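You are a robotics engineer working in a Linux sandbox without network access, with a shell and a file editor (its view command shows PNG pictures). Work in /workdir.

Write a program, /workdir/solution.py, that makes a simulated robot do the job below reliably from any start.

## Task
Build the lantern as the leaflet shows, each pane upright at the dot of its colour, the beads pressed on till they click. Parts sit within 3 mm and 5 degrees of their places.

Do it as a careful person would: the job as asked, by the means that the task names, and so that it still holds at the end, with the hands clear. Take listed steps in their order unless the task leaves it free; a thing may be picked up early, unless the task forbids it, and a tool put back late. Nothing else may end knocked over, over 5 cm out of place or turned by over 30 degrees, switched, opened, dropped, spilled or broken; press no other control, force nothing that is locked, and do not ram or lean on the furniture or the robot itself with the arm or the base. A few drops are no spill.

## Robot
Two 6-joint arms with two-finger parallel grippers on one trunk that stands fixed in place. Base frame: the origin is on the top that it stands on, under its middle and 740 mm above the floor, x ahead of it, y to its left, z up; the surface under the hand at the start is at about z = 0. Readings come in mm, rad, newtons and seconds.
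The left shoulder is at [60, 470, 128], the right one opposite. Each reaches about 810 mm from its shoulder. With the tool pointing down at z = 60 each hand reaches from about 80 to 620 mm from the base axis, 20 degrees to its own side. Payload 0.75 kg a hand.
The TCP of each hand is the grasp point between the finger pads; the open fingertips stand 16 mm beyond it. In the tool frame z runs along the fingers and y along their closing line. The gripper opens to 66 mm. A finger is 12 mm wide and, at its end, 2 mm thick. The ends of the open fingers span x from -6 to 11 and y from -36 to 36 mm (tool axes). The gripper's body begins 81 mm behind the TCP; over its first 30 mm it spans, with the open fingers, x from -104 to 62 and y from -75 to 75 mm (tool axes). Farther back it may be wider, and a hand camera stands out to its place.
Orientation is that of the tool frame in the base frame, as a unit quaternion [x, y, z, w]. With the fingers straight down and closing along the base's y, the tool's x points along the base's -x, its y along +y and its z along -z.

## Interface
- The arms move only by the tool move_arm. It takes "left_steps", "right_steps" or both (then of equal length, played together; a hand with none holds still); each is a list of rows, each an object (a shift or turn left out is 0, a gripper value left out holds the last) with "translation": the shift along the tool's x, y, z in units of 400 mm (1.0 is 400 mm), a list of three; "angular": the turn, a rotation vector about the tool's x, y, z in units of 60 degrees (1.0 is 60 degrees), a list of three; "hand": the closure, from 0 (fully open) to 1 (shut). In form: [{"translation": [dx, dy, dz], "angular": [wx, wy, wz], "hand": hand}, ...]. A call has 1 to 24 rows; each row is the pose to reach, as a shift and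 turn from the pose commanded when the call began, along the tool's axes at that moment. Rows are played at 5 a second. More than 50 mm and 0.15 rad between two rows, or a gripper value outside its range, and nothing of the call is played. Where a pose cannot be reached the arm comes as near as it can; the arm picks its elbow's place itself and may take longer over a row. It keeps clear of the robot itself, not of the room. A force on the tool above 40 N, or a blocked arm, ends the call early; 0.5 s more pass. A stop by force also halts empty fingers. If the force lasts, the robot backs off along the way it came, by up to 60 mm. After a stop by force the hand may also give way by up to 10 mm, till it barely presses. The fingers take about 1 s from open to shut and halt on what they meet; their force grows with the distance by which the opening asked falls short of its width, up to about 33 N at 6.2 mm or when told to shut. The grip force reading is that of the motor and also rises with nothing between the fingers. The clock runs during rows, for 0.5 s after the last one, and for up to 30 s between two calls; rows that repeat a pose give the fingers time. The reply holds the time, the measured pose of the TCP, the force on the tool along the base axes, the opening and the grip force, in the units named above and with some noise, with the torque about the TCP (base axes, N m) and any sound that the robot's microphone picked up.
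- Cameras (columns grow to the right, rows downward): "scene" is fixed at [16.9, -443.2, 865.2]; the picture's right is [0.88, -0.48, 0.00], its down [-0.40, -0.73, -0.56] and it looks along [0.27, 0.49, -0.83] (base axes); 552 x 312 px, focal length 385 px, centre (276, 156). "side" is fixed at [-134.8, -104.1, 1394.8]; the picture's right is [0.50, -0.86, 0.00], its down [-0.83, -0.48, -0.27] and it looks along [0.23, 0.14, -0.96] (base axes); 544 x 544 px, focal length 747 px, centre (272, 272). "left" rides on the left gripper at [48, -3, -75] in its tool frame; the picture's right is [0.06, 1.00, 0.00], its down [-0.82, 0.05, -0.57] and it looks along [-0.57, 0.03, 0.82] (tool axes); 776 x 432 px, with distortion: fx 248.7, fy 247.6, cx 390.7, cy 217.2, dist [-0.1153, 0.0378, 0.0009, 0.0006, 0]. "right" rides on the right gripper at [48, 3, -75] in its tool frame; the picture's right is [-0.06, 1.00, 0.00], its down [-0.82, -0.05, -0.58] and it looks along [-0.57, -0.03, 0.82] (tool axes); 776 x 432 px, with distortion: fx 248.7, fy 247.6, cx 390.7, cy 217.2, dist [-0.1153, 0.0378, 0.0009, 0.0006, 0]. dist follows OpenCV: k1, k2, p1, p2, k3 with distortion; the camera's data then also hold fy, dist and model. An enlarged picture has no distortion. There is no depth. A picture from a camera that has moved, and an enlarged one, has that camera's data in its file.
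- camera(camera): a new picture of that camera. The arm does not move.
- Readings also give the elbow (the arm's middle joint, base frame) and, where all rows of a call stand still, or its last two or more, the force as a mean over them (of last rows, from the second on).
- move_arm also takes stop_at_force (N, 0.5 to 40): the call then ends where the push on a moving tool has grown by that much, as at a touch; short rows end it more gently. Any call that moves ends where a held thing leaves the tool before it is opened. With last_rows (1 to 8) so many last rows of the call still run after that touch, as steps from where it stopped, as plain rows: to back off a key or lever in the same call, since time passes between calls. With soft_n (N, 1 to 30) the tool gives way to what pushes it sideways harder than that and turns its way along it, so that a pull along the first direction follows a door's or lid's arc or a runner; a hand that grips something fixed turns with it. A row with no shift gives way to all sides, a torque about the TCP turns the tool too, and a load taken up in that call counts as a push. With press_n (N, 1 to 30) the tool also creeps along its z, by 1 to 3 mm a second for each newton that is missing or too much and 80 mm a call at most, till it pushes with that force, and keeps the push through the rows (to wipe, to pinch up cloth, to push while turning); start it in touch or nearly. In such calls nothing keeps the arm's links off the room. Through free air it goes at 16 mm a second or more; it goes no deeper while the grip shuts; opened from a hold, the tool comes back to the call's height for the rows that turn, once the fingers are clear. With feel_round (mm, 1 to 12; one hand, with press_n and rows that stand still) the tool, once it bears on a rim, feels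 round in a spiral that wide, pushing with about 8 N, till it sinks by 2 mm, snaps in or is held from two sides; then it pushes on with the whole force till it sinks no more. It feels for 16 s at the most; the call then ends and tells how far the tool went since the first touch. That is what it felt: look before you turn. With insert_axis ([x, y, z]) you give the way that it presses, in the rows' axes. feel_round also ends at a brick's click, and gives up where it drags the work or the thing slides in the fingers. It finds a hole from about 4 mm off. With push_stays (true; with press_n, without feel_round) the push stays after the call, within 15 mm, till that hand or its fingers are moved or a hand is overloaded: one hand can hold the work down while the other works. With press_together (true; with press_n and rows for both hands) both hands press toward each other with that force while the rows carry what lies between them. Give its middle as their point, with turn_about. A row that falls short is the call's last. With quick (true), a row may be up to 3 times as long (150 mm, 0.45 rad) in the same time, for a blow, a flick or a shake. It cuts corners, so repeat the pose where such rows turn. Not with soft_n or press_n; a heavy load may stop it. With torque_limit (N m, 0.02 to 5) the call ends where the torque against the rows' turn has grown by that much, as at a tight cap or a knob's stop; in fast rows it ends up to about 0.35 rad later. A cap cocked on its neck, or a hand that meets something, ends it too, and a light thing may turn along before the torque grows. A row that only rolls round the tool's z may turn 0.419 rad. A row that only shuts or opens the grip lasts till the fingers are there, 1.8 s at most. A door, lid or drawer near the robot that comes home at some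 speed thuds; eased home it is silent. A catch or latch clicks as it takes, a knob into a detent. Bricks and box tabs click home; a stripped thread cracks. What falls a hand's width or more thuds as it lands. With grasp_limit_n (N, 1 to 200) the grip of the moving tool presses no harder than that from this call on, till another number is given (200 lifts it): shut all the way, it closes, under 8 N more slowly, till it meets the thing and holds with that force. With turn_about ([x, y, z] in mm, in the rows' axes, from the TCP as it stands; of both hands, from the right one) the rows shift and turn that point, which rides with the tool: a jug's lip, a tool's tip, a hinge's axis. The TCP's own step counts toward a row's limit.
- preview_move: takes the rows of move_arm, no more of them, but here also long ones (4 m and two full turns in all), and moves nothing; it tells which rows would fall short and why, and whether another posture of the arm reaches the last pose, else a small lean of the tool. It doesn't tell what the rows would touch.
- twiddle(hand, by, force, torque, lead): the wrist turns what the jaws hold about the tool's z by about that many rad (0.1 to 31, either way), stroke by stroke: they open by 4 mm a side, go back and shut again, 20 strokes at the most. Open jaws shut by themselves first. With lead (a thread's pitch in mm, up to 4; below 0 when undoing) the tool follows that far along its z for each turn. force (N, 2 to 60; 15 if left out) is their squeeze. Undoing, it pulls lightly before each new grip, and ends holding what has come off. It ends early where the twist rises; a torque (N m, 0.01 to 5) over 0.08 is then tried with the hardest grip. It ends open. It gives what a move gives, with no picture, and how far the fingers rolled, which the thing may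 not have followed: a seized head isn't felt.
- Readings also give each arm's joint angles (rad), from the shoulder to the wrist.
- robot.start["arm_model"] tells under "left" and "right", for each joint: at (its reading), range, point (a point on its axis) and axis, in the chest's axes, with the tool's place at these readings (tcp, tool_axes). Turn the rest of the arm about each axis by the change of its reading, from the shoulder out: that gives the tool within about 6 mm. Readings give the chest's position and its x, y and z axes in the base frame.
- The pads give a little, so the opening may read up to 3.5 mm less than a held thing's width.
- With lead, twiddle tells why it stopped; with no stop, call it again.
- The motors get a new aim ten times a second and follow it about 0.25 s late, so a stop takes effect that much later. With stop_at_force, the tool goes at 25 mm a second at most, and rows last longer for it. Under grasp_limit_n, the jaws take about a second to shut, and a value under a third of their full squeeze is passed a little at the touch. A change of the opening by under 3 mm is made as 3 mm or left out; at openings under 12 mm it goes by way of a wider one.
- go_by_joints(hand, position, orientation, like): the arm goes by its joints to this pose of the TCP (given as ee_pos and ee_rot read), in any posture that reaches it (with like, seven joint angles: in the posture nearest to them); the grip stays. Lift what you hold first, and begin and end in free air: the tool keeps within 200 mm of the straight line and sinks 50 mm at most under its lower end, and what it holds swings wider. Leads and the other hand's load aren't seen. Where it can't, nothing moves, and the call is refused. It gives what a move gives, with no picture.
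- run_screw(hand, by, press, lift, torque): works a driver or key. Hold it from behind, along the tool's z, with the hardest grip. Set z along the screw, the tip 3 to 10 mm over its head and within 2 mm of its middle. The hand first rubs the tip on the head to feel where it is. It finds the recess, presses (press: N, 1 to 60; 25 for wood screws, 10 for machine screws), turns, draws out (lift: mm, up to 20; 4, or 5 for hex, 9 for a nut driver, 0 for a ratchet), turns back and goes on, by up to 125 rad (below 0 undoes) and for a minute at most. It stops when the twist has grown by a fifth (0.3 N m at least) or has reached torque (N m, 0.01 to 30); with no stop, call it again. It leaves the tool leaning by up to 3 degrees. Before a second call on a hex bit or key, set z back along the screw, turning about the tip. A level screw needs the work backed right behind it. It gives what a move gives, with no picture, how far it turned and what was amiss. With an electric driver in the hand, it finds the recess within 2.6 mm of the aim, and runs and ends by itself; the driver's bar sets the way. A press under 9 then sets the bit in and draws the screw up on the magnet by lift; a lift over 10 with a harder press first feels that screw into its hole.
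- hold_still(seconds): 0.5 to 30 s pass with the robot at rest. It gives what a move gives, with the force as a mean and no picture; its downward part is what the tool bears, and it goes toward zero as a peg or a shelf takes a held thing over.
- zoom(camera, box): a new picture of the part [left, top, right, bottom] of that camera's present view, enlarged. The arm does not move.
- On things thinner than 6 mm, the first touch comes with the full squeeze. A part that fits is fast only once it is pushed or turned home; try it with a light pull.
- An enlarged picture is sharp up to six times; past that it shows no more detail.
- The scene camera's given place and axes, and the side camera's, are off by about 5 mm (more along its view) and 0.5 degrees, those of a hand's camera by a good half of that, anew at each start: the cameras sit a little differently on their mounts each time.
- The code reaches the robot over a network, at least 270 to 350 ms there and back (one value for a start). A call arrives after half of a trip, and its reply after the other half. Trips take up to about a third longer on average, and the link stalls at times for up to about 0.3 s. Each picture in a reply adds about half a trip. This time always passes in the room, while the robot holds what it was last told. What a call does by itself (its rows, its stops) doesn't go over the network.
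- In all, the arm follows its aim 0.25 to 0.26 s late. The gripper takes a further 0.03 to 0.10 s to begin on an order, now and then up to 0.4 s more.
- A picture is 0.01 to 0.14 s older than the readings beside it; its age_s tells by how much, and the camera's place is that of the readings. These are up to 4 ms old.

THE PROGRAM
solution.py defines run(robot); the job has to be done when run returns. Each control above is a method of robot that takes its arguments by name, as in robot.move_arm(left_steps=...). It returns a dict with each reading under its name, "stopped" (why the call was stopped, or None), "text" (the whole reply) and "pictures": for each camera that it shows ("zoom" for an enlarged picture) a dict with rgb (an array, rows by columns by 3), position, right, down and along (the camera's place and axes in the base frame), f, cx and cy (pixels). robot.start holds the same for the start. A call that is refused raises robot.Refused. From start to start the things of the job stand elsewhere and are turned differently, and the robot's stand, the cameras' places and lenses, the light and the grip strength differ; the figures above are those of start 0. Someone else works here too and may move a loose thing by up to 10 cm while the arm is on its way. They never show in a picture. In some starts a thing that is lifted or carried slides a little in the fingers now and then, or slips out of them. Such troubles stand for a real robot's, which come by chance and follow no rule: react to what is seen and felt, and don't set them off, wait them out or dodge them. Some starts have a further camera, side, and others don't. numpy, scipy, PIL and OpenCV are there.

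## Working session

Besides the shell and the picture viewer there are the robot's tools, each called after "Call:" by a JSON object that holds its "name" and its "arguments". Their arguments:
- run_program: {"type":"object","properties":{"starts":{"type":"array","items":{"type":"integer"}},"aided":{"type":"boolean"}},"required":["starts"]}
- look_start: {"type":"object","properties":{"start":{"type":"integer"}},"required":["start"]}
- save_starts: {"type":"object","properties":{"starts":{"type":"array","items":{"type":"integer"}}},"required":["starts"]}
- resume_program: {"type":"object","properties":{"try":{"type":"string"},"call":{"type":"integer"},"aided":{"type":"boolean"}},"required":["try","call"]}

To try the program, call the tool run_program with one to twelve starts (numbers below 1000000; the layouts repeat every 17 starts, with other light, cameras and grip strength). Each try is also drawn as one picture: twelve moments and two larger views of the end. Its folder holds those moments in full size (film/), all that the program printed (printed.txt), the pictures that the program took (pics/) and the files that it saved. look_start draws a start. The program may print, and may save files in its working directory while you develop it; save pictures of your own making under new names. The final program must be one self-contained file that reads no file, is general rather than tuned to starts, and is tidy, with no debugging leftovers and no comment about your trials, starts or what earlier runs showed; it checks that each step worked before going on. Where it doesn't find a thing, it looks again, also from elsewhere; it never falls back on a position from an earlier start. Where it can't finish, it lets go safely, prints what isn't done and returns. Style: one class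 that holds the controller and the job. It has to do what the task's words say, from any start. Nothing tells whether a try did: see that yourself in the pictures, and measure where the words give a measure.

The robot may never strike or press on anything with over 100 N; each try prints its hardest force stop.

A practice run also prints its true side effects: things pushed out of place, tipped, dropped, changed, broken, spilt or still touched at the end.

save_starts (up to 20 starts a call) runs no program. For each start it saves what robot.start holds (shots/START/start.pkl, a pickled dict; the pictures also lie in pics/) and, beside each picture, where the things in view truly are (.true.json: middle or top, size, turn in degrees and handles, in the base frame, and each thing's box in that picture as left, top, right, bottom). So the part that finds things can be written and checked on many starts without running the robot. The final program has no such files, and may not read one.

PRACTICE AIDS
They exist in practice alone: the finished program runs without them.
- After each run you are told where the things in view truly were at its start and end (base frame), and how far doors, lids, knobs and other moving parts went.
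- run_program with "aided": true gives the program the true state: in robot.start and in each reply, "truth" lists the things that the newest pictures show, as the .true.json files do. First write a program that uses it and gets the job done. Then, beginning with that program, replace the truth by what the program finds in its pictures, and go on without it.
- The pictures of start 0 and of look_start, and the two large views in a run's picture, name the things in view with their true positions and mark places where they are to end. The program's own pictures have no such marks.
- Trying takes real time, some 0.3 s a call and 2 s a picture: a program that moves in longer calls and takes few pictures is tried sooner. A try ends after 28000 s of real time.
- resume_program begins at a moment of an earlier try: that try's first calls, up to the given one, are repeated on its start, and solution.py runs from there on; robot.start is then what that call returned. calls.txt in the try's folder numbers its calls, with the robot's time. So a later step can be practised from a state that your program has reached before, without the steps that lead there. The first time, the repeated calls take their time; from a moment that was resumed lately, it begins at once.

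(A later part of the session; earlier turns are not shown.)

```bash
cd /workdir && ls && wc -l src/*.py dev/*.py && cat solution.py && cat dev/wrap.py dev/traces.py dev/lg
```

```text
dev
m1.png
m2.png
m3.png
mont.py
pics
runs
shots
solution.py
src
start0
truth_all.txt
   128 src/a_head.py
   187 src/b_shapes.py
   270 src/c_vision.py
    40 src/d_calib.py
    95 src/e_body.py
   871 src/f_job.py
    40 dev/cal1.py
    39 dev/cal2.py
    11 dev/cal3.py
    10 dev/cal4.py
    89 dev/collect.py
    54 dev/data.py
    29 dev/fake.py
    99 dev/lib0.py
    20 dev/meas1.py
    28 dev/meas2.py
    32 dev/plan.py
    12 dev/plot.py
    16 dev/replay.py
    34 dev/traces.py
   161 dev/vis0.py
    51 dev/wrap.py
  2316 total
import sys; sys.path[:0]=['/workdir/src','/workdir/dev']
import f_job as M, wrap as Wr
def run(robot):
    Wr.make(M)(robot).build()
"""Development wrapper: logs, overlays, checkpoints."""
import sys,os,pickle,time,traceback,glob; sys.path[:0]=['/workdir/dev','/workdir']
import numpy as np, cv2
np.set_printoptions(precision=2,suppress=True,linewidth=200)
cv2.setNumThreads(1)
class Spy:
    def __init__(s,robot,log): s.r=robot; s.n=0; s.start=robot.start; s.Refused=robot.Refused; s.log=log; s.truth=robot.start.get('truth'); s.t=robot.start.get('time',0)
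    def __getattr__(s,name):
        def f(**k):
            s.n+=1
            try: r=getattr(s.r,name)(**k)
            except s.Refused as e: s.log('REFUSED',name,e); raise
            s.t=r.get('time',s.t); s.last=r
            if r.get('truth'): s.truth=r['truth']
            extra=[l for l in r['text'].split('\n') if l and not l.startswith(('time','left_','right_','chest','left joints','right joints','stops so far'))]
            if name not in('zoom','camera') and (extra or r['stopped']): s.log('  NOTE',name,r['stopped'],extra)
            return r
        return f
def make(M):
    class Dev(M.Lantern):
        def __init__(s,robot,state=None):
            s.logf=open('log.txt','w'); spy=Spy(robot,s.log); s.npic=0; s.t0=time.time()
            if state: vars(s).update(pickle.load(open(state,'rb'))); s.robot=spy; spy.n=s.calls
            else: M.Lantern.__init__(s,spy)
        def log(s,*a): print(f'[{s.robot.n} {s.robot.t:.0f}s]',*a,file=s.logf,flush=True)
        def save(s,tag):
            s.calls=s.robot.n; pickle.dump({k:v for k,v in vars(s).items() if k not in('robot','logf','t0')},open(f'ck_{s.calls:04d}_{tag}.pkl','wb')); s.log('CHECKPOINT',tag,f'real {time.time()-s.t0:.0f} cpu {time.process_time():.0f}')
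        def draw(s,views,tag,things=None):
            for v in views:
                im=np.clip(v.rgb/v.balance*120,0,255).astype(np.uint8)[...,::-1].copy()
                for t in things or s.scene:
                    l=M.outline(v,t,s.scene+[x for x in things or [] if not any(x is y for y in s.scene)],250)
                    for (x,y),o in zip(l.pixels,l.outer): cv2.circle(im,(int(x),int(y)),1 if o else 0,(0,255,0) if o else (255,0,255),-1)
                s.npic+=1; cv2.putText(im,f'{s.npic} c{s.robot.n} {tag}',(4,18),0,.6,(0,255,255),2); cv2.imwrite(f'v{s.npic:03d}_{tag}.jpg',im)
    def trace(name,show=lambda s,a,r:'',before=None):
        if not hasattr(M.Lantern,name): return
        f=getattr(M.Lantern,name)
        def g(s,*a,**k):
            if before: before(s,a)
            try: r=f(s,*a,**k)
            except Exception as e:
                if not getattr(e,'seen',0): e.seen=1; s.log('RAISE in',name,repr(e))
                raise
            x=show(s,a,r)
            if x is not None: s.log(name,x)
            return r
        setattr(Dev,name,g)
    import importlib.util
    exec(open('/workdir/dev/traces.py').read(),dict(M=M,trace=trace,np=np,Dev=Dev,pickle=pickle))
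    return Dev
def where(M,P): v=M.untwist(P); return f'({v[0]:.1f} {v[1]:.1f} {v[2]:.1f}|{np.degrees(v[3]):.1f} {np.degrees(v[4]):.1f} {np.degrees(v[5]):.1f})'
from wrap import where
W=lambda P:where(M,P)
def spy(name):
    f=getattr(M,name); f=getattr(f,'orig',f)
    def g(*a,**k): r=f(*a,**k); setattr(M,'last_'+name,r); return r
    g.orig=f; setattr(M,name,g)
for n in('seek','refine','solve_errors'): spy(n)
shares=lambda s:' '.join(f'{t.kind[:2]}{int(100*M.last_refine[id(t)][0])}/{M.last_refine[id(t)][1]}' for t in s.scene if id(t) in M.last_refine)
trace('find_base',lambda s,a,r:W(r.local))
trace('calibrate',lambda s,a,r:(pickle.dump(a[0],open('shots.pkl','wb')),f'{r} {W(s.base.local)} {s.dots} {M.last_solve_errors[2] if r else 0}')[1])
trace('find',lambda s,a,r:a[0]+' '+' '.join(f'{t.likeness:.2f}@{t.local[0,3]:.0f},{t.local[1,3]:.0f}' for t in r))
trace('find_panes',lambda s,a,r:' '.join(f'{t.colour}:{t.likeness:.2f}' for t in s.scene if t.parent is a[0]))
trace('survey',lambda s,a,r:s.save('survey'))
trace('locate',lambda s,a,r:(s.draw(a[1],'locate_'+a[0].kind),f'{a[0].kind} {r} gain {M.last_seek:.2f} {shares(s)} {W(a[0].local)}')[1])
trace('settle',lambda s,a,r:None if r else f'{r} {a[0]} miss {(s.tool(a[0])-a[1])[:3,3]} lead {np.round(s.drives[a[0]].lead*1000)}')
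trace('route',lambda s,a,r:None if len(r)<4 else f'{a[0]} {len(r)} legs')
trace('travel',lambda s,a,r:None)
def note(s,hand,seat):
    P=s.load(hand).local; P=M.inv(s.over(hand,seat,0)@P)@s.tool(hand)@P; s.log('   at',W(P),'F',s.reply[hand+'_wrist_force'],'gap',s.gap(hand))
Dev.note=note
trace('choose',lambda s,a,r:f'{r[0].kind} {r[1]} at {W(M.pose_of(r[0]))} tilt {np.degrees(np.arccos(-r[2][2,2])):.0f}')
trace('close_on',lambda s,a,r:f'gap {s.gap(a[0])} force {s.reply[a[0]+"_gripper_force"]} {W(a[1].local)}')
def before_measure(s,a): s._b=(a[0].local.copy(),s.base.local.copy())
trace('measure',lambda s,a,r:(s.draw(a[1],'measure_'+a[0].kind),f'{r} part {W(a[0].local@M.inv(s._b[0]))} base {W(M.inv(s._b[1])@s.base.local)} {shares(s)} {[round(float(np.degrees(p.local[1,0])),1) for p in s.scene if p.seated and p.kind=="post"]}')[1],before_measure)
trace('take',lambda s,a,r:s.save('took_'+a[1].kind))
trace('line_up',lambda s,a,r:(setattr(s,'lined',(a[0],r)),s.save('lined'),delattr(s,'lined'))[1])
trace('fit',lambda s,a,r:s.save('fit_'+a[0]))
trace('hand_over',lambda s,a,r:s.save('handed'))
trace('set_down',lambda s,a,r:s.save('set'))
trace('follow_base',lambda s,a,r:W(s.base.local))
trace('take_stock',lambda s,a,r:(s.draw(a[0],'stock') if not r or s.floor==0 else 0,r)[1])
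trace('insert',lambda s,a,r:r)
trace('advance',lambda s,a,r:None)
trace('recover',lambda s,a,r:s.save('recovered'),lambda s,a:s.save('trouble'))
#!/bin/bash
# compact log: lg RUN [grep pattern]
grep -E "${2:-.}" /workdir/runs/$1/log.txt | sed -E 's/^\[([0-9]*) [0-9]*s\]/\1/; s/  */ /g; s/\[ /[/g; s/-0\.0\b/0/g; s/\b0\.0\b/0/g' | cut -c1-${3:-190}
```

```bash
cd /workdir && sed -n 1,420p src/f_job.py
```

```text
from e_body import *
#<<<

# ---------------------------------------------------------------- the job

ROOM = 25.0         # kept round the arm and its load on the way
BACK = 55.0         # how far behind a grip the hand starts
HOVER = 140.0       # the height of a part's foot when it is brought over the base
LIFT = 35.0         # how far a part goes straight up from the table
FRICTION = np.array([4.5, 10, 6.5, 2.5, 2.5, 4]) / 1000     # what the joints trail behind their aim
FLAT = np.array([1, 1, 0, 0, 0, 1.0])                   # the play of a thing that stands on the table
FINEST = 3.5        # pixels to a mm, at most, in an enlarged picture
VIEW_PLAY = np.array([1.0] * 3 + [0.3 * DEG] * 3)
STOCK = {"leaflet": 1, "block": 1, "roof": 1, "post": 4, "light": 1, "bead": 4}
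LEAST = {"light": 0.45, "post": 0.5, "pane": 0.5, "roof": 0.5, "bead": 0.25}
# How high above its seat a part's foot comes free of what it slides on or into.
ENTRY = {"light": 5.0, "post": ROD_TIP - DECK, "pane": POST_TOP - DECK, "roof": ROD_TIP - POST_TOP, "bead": ROD_TIP - ROOF_TOP}


def sag(angles):
    """What the joints hang below their aim."""
    return (np.array([0, 11, 11, 0, 0, 0]) + np.array([0, 15, -3, 0, 0, 0]) * np.cos(angles[1])) / 1000


def play_of(length, angle):
    return np.array([length] * 3 + [angle * DEG] * 3)


def new_thing(kind, form, local, parent=None):
    return SimpleNamespace(kind=kind, shape=form, local=local, parent=parent, colour=None, seated=False, likeness=1.0)


def corners(thing, tools=None):
    boxes = thing.shape.boxes
    return apply(pose_of(thing, tools), skin([(boxes[:, 0].min(axis=0), boxes[:, 1].max(axis=0))], 999))


class Lantern:
    """Drives both arms, keeps track of the parts and puts them together."""

    def __init__(self, robot):
        self.robot, self.reply = robot, robot.start
        self.lenses = {name: robot.start["pictures"][name] for name in HANDS + ("scene",)}
        self.balance = {name: table_grey(lens) for name, lens in self.lenses.items()}
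        self.nominal = {hand: nominal_arm(robot.start, hand) for hand in HANDS}
        for hand, arm in self.nominal.items():
            arm.camera = inv(self.reading(hand)) @ camera_pose(self.lenses[hand])
        self.arms = {hand: corrected_arm(self.nominal[hand], 0 * ERROR_PLAY) for hand in HANDS}
        self.drives = {hand: SimpleNamespace() for hand in HANDS}
        for hand in HANDS:
            self.lose_aim(hand)
        self.fixtures = np.vstack([MAST] + [FOOT + (*arm.root[:2, 3], 0) for arm in self.nominal.values()])
        self.fixture_cloud = skin(self.fixtures, 14)
        self.floor = 260.0      # nothing goes lower till the table has been looked over
        self.scene, self.base, self.dots, self.table = [], None, {}, None
        self.clicks = 0
        self.rng = np.random.default_rng(0)

    # ------------------------------------------------------------ readings

    def reading(self, hand):
        pose = shift(*self.reply[hand + "_ee_pos"])
        pose[:3, :3] = Rotation.from_quat(self.reply[hand + "_ee_rot"]).as_matrix()
        return pose

    def angles(self, hand):
        return arm_angles(self.nominal[hand], self.reading(hand)) + self.arms[hand].offsets

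    def tool(self, hand):
        return tool_pose(self.arms[hand], self.angles(hand))

    def tools(self):
        return {hand: self.tool(hand) for hand in HANDS}

    def gap(self, hand):
        return self.reply[hand + "_finger_gap"]

    def load(self, hand):
        return next((thing for thing in self.scene if thing.parent == hand), None)

    # ------------------------------------------------------------ moving

    def lose_aim(self, hand):
        """Goes on from the reading, where the pose that the robot aims at isn't known."""
        vars(self.drives[hand]).update(aim=self.reading(hand), goal=self.angles(hand), lead=-sag(self.angles(hand)),
                                       slack=np.zeros(6), known=False)

    def renew_aim(self, hand):
        """Gives the robot a known pose to aim at."""
        drive = self.drives[hand]
        angles = self.angles(hand)
        pose = tool_pose(self.nominal[hand], angles + sag(angles) - self.arms[hand].offsets)
        try:
            self.reply = self.robot.go_by_joints(hand=hand, position=pose[:3, 3].tolist(), like=self.reply[hand + "_joint angles"],
                                                 orientation=Rotation.from_matrix(pose[:3, :3]).as_quat().tolist())
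        except self.robot.Refused:
            return
        self.lose_aim(hand)
        if not self.reply["stopped"]:
            drive.aim, drive.known, drive.lead = pose, True, np.zeros(6)

    def play(self, hand, path, gap=None, **options):
        """Sends an arm through these angles, each a little ahead for friction. Returns whether
        it went all the way."""
        drive = self.drives[hand]
        if not np.isfinite(path).all():
            raise RuntimeError("a pose is out of reach")
        for first in range(0, len(path), 24):
            rows, back = [], inv(drive.aim)
            for angles in path[first:first + 24]:
                drive.slack = np.clip(drive.slack + 6 * (angles - drive.goal), -FRICTION, FRICTION)
                drive.goal = angles
                drive.aim = tool_pose(self.nominal[hand], angles + sag(angles) + drive.lead + drive.slack - self.arms[hand].offsets)
                move = untwist(back @ drive.aim)
                rows.append({"translation": (move[:3] / 400).tolist(), "angular": (move[3:] / (60 * DEG)).tolist()})
                if gap is not None:
                    rows[-1]["hand"] = 1 - gap / OPEN
            self.reply = self.robot.move_arm(**{hand + "_steps": rows}, **options)
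            self.clicks += "click" in self.reply["text"]
            if self.reply["stopped"]:
                self.lose_aim(hand)
                return False
        return True

    def set_gap(self, hand, gap, **options):
        self.play(hand, [self.drives[hand].goal] * 2, gap, **options)

    def slide(self, hand, pose, step=8.0, **options):
        """Moves the tool in a straight line, by so many mm a row."""
        arm = self.arms[hand]
        poses = between(tool_pose(arm, self.drives[hand].goal), pose, step)
        path = arm_angles(arm, np.concatenate([poses, poses[-1:]]))
        if np.abs(np.diff(np.vstack([self.drives[hand].goal, path]), axis=0)).max() > 0.5:
            raise RuntimeError("the wrist is at its end")
        return self.play(hand, path, **options)

    def settle(self, hand, pose, within, marks=((0, 0, PAD),), tries=6):
        """Moves the tool to a pose nearby, and makes up for what it falls short till these
        points of its frame are within so many mm (along x, y and z). Returns whether they are."""
        drive = self.drives[hand]
        self.slide(hand, pose)
        for count in range(tries + 1):
            misses = (apply(self.tool(hand), marks) - apply(pose, marks)) @ np.atleast_2d(within).T
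            if np.abs(misses).max() < 1 or count == tries:
                return np.abs(misses).max() < 1
            goal = arm_angles(self.arms[hand], pose)
            short = np.clip(goal - self.angles(hand), -0.02, 0.02)
            drive.lead = drive.lead + 0.7 * short
            drive.slack = np.clip(drive.slack + 4 * short, -FRICTION, FRICTION)
            self.play(hand, [goal] * 2)

    def travel(self, hand, goal, gap=None):
        """Takes an arm to a posture by a free way."""
        drive = self.drives[hand]
        if not drive.known and self.clearance(hand, self.angles(hand)[None])[0] > 12:
            self.renew_aim(hand)
        for stop in self.route(hand, goal):
            drive.lead = drive.lead * (not drive.known)
            speed = 0.75 if self.load(hand) else 1.0
            poses = tool_pose(self.arms[hand], np.linspace(drive.goal, stop, 9))
            steps = np.array([untwist(move) for move in inv(poses[:-1]) @ poses[1:]])
            count = int(8 * max(np.linalg.norm(steps[:, :3], axis=1).max() / 36, np.linalg.norm(steps[:, 3:], axis=1).max() / 0.11) / speed) + 1
            parts = np.r_[np.arange(1, count + 1) / count, 1][:, None]
            if not self.play(hand, drive.goal + parts * (stop - drive.goal), gap):
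                raise RuntimeError(f"the {hand} arm was stopped on its way")
            if span(self.angles(hand), stop) > 30:
                self.lose_aim(hand)
                raise RuntimeError(f"the {hand} arm didn't get where it was sent")

    def park(self, hand):
        x, y = self.arms[hand].root[:2, 3]
        goal = arm_angles(self.arms[hand], shift(x + 230, y, 350) @ turn(Y, np.pi))
        if span(self.angles(hand), goal) > 30:
            self.travel(hand, goal)

    # ------------------------------------------------------------ keeping clear

    def arm_points(self, hand, angles, gap=None):
        """Points over an arm and its gripper: as it is, with its load, or empty and open by gap."""
        frames, load = arm_frames(self.arms[hand], angles), self.load(hand)
        parts = list(zip(frames, link_points(round(self.gap(hand) if gap is None else gap))))
        if load and gap is None:
            parts.append((frames[2] @ load.local, load.shape.cloud))
        return np.concatenate([apply(pose, points) for pose, points in parts], axis=-2)

    def obstacles(self, hand, ignore=None, other_arm=True):
        """Search trees of the things and of the other arm, each with the extra room that it needs."""
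        things = [t for t in self.scene if t.parent not in HANDS and t is not ignore]
        clouds = [(np.vstack([self.fixture_cloud] + [apply(pose_of(t), t.shape.cloud) for t in things]), 0.0)]
        if other_arm:
            clouds.append((self.arm_points(OTHER[hand], self.angles(OTHER[hand])), 25.0))
        return [(cKDTree(cloud), extra) for cloud, extra in clouds]

    def clearance(self, hand, angles, gap=None, obstacles=None):
        """How near an arm comes to anything in each of these postures, up to a little over ROOM."""
        points = self.arm_points(hand, angles, gap)
        links = sum(len(part) for part in link_points(0)[:2])
        room = np.minimum(points[:, links:, 2].min(axis=1) - self.floor, ROOM + 10)
        for tree, extra in obstacles or self.obstacles(hand):
            room = np.minimum(room, tree.query(points, distance_upper_bound=ROOM + 10 + extra)[0].min(axis=1) - extra)
        return room

    def route(self, hand, goal):
        """The stops of a short free way to a posture."""
        arm, obstacles = self.arms[hand], self.obstacles(hand)
        ends = np.array([self.drives[hand].goal, goal])
        at_ends = self.clearance(hand, ends, obstacles=obstacles)

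        def free(a, b):
            way = np.linspace(a, b, int(span(a, b) / 22) + 3)[1:-1]
            need = np.minimum((at_ends - 2 + 0.12 * span(way[:, None], ends)).min(axis=1), ROOM)
            return all(np.all(self.clearance(hand, way[i::3], obstacles=obstacles) > need[i::3]) for i in range(min(3, len(way))))

        if free(*ends):
            return ends[1:]
        poses = tool_pose(arm, ends)
        near = [arm_angles(arm, moved) for far in (60, 130, 220) for moved in (shift(z=far) @ poses, poses @ shift(z=-far))]
        near += [ends + (0, rise, 0, 0, 0, 0) for rise in (0.15, 0.3, 0.5)]
        mixed = ends[0] + self.rng.uniform(0, 1, (60, 6)) * (ends[1] - ends[0]) + self.rng.normal((0, 0.35, 0, 0, 0, 0), 0.25, (60, 6))
        stops = np.vstack(near + [mixed])
        stops = stops[comfort(arm, stops) > 0]
        stops = np.vstack([ends, stops[self.clearance(hand, stops, obstacles=obstacles) > ROOM]])
        lengths, tried = span(stops[:, None], stops) + 120, set()
        lengths[0, 1] = lengths[1, 0] = np.inf
        for _ in range(150):
            before, way = dijkstra(lengths, indices=1, return_predecessors=True)[1], [0]
            while way[-1] not in (1, -9999):
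                way.append(before[way[-1]])
            if way[-1] != 1:
                break
            for leg in zip(way, way[1:]):
                if leg not in tried and not free(*stops[list(leg)]):
                    lengths[leg] = lengths[leg[::-1]] = np.inf
                    break
                tried.add(leg)
            else:
                return stops[way[1:]]
        raise RuntimeError(f"the {hand} arm finds no free way")

    # ------------------------------------------------------------ looking

    def snap(self, camera, points=None):
        """An enlarged picture round these points, or of the whole view, with the arms' readings."""
        lens = self.lenses[camera]
        size = np.array(lens["rgb"].shape[1::-1])
        low, high = 0 * size, size
        if points is not None:
            pose = self.tool(camera) @ self.arms[camera].camera if camera in HANDS else camera_pose(lens)
            pixels = project(SimpleNamespace(pose=pose, focal=lens["f"], centre=(lens["cx"], lens["cy"])), points).clip(0, size)
            least = max(1 / 6, lens["f"] / FINEST / np.linalg.norm(points.mean(axis=0) - pose[:3, 3]))
            half = size * np.clip(np.max((np.ptp(pixels, axis=0) * 1.1 + 8) / size), min(least, 1), 1) / 2
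            middle = np.clip((pixels.min(axis=0) + pixels.max(axis=0)) / 2, half, size - half)
            low, high = middle - half, middle + half
        picture = self.robot.zoom(camera=camera, box=np.r_[low, high].clip(0, np.tile(size, 2)).tolist())["pictures"]["zoom"]
        read = {hand: self.reading(hand) for hand in HANDS}
        if camera in HANDS:
            read[camera] = camera_pose(picture) @ inv(self.nominal[camera].camera)
        return SimpleNamespace(camera=camera, picture=picture, gaps={hand: self.gap(hand) for hand in HANDS},
                               angles={hand: arm_angles(self.nominal[hand], read[hand]) for hand in HANDS})

    def view(self, shot):
        """A picture placed by what is now known of the arms."""
        view = make_view(shot.picture, camera_pose(shot.picture), self.balance[shot.camera])
        view.robot = [(np.eye(4), self.fixtures)]
        for hand, arm in self.arms.items():
            solids = arm_solids(arm, shot.angles[hand] + arm.offsets, shot.gaps[hand])
            view.tools[hand] = solids[2][0]
            if hand == shot.camera:
                view.pose, solids = view.tools[hand] @ arm.camera, [(view.tools[hand], solids[2][1][:-1])]
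            view.robot += solids
        return view

    def look(self, camera, points=None):
        return self.view(self.snap(camera, points))

    def viewpoints(self, hand, points, elevations, distances, rolls=(-70, -35, 0, 35, 70), aside=22, ignore=None):
        """Postures from which a hand's camera looks at some points, with the directions of sight
        and the share of the points that nothing hides."""
        arm, middle = self.arms[hand], points.mean(axis=0)
        bearing, elevation, distance = (part.ravel() for part in np.meshgrid(np.arange(0, 360, 15) * DEG, np.array(elevations) * DEG, distances))
        eyes = shift(*middle) @ turn(Z, bearing) @ turn(Y, QUARTER + elevation) @ shift(z=-distance)
        poses = eyes[:, None] @ turn(Z, np.array(rolls) * DEG) @ turn(Y, aside * DEG) @ shift(*-arm.camera[:3, 3])
        angles = arm_angles(arm, poses)
        fine = (comfort(arm, angles) > 0.1) & (poses[..., 2, 3] > self.floor + ROOM) & (poses[..., 0, 3] > 0)
        tools, other = self.tools(), OTHER[hand]
        solids = [(np.eye(4), self.fixtures)] + arm_solids(self.arms[other], self.angles(other), self.gap(other))
        solids += [(pose_of(t, tools), t.shape.boxes) for t in self.scene if t is not ignore]
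        shown = np.zeros(len(eyes))
        for i in np.flatnonzero(fine.any(axis=1)):
            shown[i] = 1 - np.any([hidden(points, eyes[i, :3, 3], *solid, own=True) for solid in solids], axis=0).mean()
        rows = np.nonzero(fine)[0]
        return angles[fine], eyes[rows, :3, 2], shown[rows]

    def best_free(self, hand, angles, merits):
        """The number of the best of these postures that is free."""
        obstacles = self.obstacles(hand)
        order = np.argsort(span(angles, self.angles(hand)) / 5000 - merits)
        for first in range(0, len(order), 20):
            few = order[first:first + 20]
            few = few[self.clearance(hand, angles[few], obstacles=obstacles) > ROOM]
            if len(few):
                return few[0]
        raise RuntimeError(f"the {hand} camera finds no place to look from")

    def go_best(self, hand, angles, merits):
        """Takes an arm to the best of these postures that is free, and returns that."""
        best = angles[self.best_free(hand, angles, merits)]
        self.travel(hand, best, None if self.load(hand) else OPEN)
        return best

    def locate(self, thing, views, play, least=0.3):
        """Fits a thing to some views. If it isn't there, it stays as it was and False is returned."""
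        before, scene = thing.local, [t for t in self.scene if t is not thing] + [thing]
        seek(views, thing, play, scene)
        gain = seek(views, thing, play / 3, scene)
        loose = [(view, VIEW_PLAY) for view in views] if len(views) > 1 else []
        share, count = refine(views, [(thing, play / 3)] + loose, scene).get(id(thing), (0, 0))
        if gain < 0.2 or share < least or count < 15:
            thing.local = before
        return thing.local is not before

    # ------------------------------------------------------------ getting to know the table

    def look_over(self, hand, wide=0.0):
        """Pictures of a hand's side of the table from high above."""
        side, shots = np.sign(self.arms[hand].root[1, 3]), []
        for x, y in ((400, 420), (130, 230), (380, 30)):
            points = oblong(60, 60, 0, np.array([x, side * y]) + self.rng.uniform(-wide, wide, 2))
            angles, sights, shown = self.viewpoints(hand, points, (50, 65, 80), (470, 540), range(-180, 180, 30), aside=12)
            self.go_best(hand, angles, shown - sights[:, 2] + self.rng.uniform(0, wide / 300, len(shown)))
            shots.append(self.snap(hand))
        self.park(hand)
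        return shots

    def find_base(self, shots):
        """The base's rough pose, from the picture that shows it best."""
        found = []
        for view in map(self.view, shots):
            base = new_thing("base", base_shape(), next(likely_places([view], base_shape(), {}, [])))
            seek([view], base, FLAT * play_of(10, 6), [base])
            gain = seek([view], base, FLAT * play_of(4, 3), [base])
            share, count = refine([view], [(base, FLAT * play_of(4, 3))], [base]).get(id(base), (0, 0))
            found.append((gain * share * min(count, 100), base))
        return max(found, key=lambda pair: pair[0])[1]

    def sight_base(self, hand, sightings, shots, colours):
        """Looks at the base from several sides, for the arm's errors and the colours of the dots."""
        base, play = self.base, play_of(6, 3.2)
        points = corners(base)
        angles, _, shown = self.viewpoints(hand, points, (30, 42, 55, 70, 82), (300, 360, 430, 520), ignore=base)
        far = np.linalg.norm(tool_pose(self.arms[hand], angles)[:, :3, 3] - points.mean(axis=0), axis=1)
        visited, misses = [self.angles(hand)], 0
        while len(visited) < 9 and misses < 3:
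            novelty = np.min([np.linalg.norm((angles - old) * (2, 1.5, 1.5, 1, 1, 0.5), axis=1) for old in visited], axis=0)
            visited.append(self.go_best(hand, angles, np.minimum(novelty, 1.5) + 3 * shown - far / 500))
            shot = self.snap(hand, points + 0.35 * (points - points.mean(axis=0)))
            view = self.view(shot)
            seek([view], view, play, [base], base)
            seek([view], view, play * (1, 1, 1, 0.3, 0.3, 0.5), [base], base)
            if refine([view], [(view, 2 * play), (base, 0 * play)], [base]).get(id(base), (0, 0))[0] < 0.55:
                misses += 1
                continue
            sightings.append((hand, shot.angles[hand], inv(view.pose) @ base.local))
            dots = project(view, apply(base.local, circle(DOT_OUT, DECK, count=4)))
            colours += [sample(colour_map(view, colour), dots[None])[0] for colour in PANE_COLOURS]
            if len(visited) % 4 == 2:
                shots.append(self.snap(hand))
        self.park(hand)

    def calibrate(self, shots):
        """Finds the base, and from it how the arms truly stand. Returns whether that worked."""
        self.base = self.find_base(shots)
        self.scene, sightings, colours = [self.base], [], np.zeros((4, 4))
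        for hand in HANDS:
            self.sight_base(hand, sightings, shots, colours)
        for _ in range(2):
            if min(sum(hand == seen[0] for seen in sightings) for hand in HANDS) < 5:
                return False
            errors, pose, misses = solve_errors(self.nominal, sightings, self.base.local)
            sightings = [seen for seen, miss in zip(sightings, misses) if miss < 1.5]
        for hand in HANDS:
            self.drives[hand].goal = self.drives[hand].goal + errors[hand][:6] - self.arms[hand].offsets
            self.arms[hand] = corrected_arm(self.nominal[hand], errors[hand])
        self.base.local = pose
        order = max(itertools.permutations(range(4)), key=lambda dots: colours[range(4), dots].sum())
        self.dots = dict(zip(PANE_COLOURS, order))
        return True

    def try_out(self, kind, pose, views):
        """A thing fitted to the views from a rough pose, with how much it looks like its kind."""
        thing = new_thing(kind, SHAPES[kind](), pose)
        play = FLAT * play_of(4 + thing.shape.boxes[0, 1, 0] / 20, 8 if thing.shape.symmetry < 24 else 0)
        scene = self.scene + [thing]
        seek(views, thing, play, scene)
        gain = seek(views, thing, play / 2, scene)
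        share, points = refine(views, [(thing, play / 2)], scene).get(id(thing), (0, 0))
        thing.likeness = gain * share * points / (points + 40)
        return thing

    def find(self, kind, count, views, known):
        """Adds to the scene what looks like this kind of thing, till that many clearly do."""
        found = []
        for pose in itertools.islice(likely_places(views, SHAPES[kind](), known, self.scene), 2 * count + 3):
            starts = [pose @ turn(Z, angle * DEG) for angle in ((0, 30, 60) if kind == "post" else (0,))]
            thing = max((self.try_out(kind, start, views) for start in starts), key=lambda t: t.likeness)
            apart = min(np.linalg.norm((pose_of(t) - thing.local)[:2, 3]) for t in self.scene if t.parent not in HANDS)
            if thing.likeness > 0.08 and apart > 17:
                self.scene.append(thing)
                found.append(thing)
            if sum(t.likeness > 0.22 for t in found) >= count:
                break
        return found

    def find_panes(self, block, colours, views):
        """Adds the panes of these colours that stand in the block."""
        fits = {}
        for colour, slot in itertools.product(colours, SLOTS):
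            pane = new_thing("pane", pane_shape(colour), shift(slot, 0, 6) @ turn(Z, QUARTER), block)
            pane.colour, pane.likeness = colour, seek(views, pane, np.array([1.5, 1.5, 0, 0, 1.5 * DEG, 0]), [block, pane])
            fits[colour, slot] = pane
```

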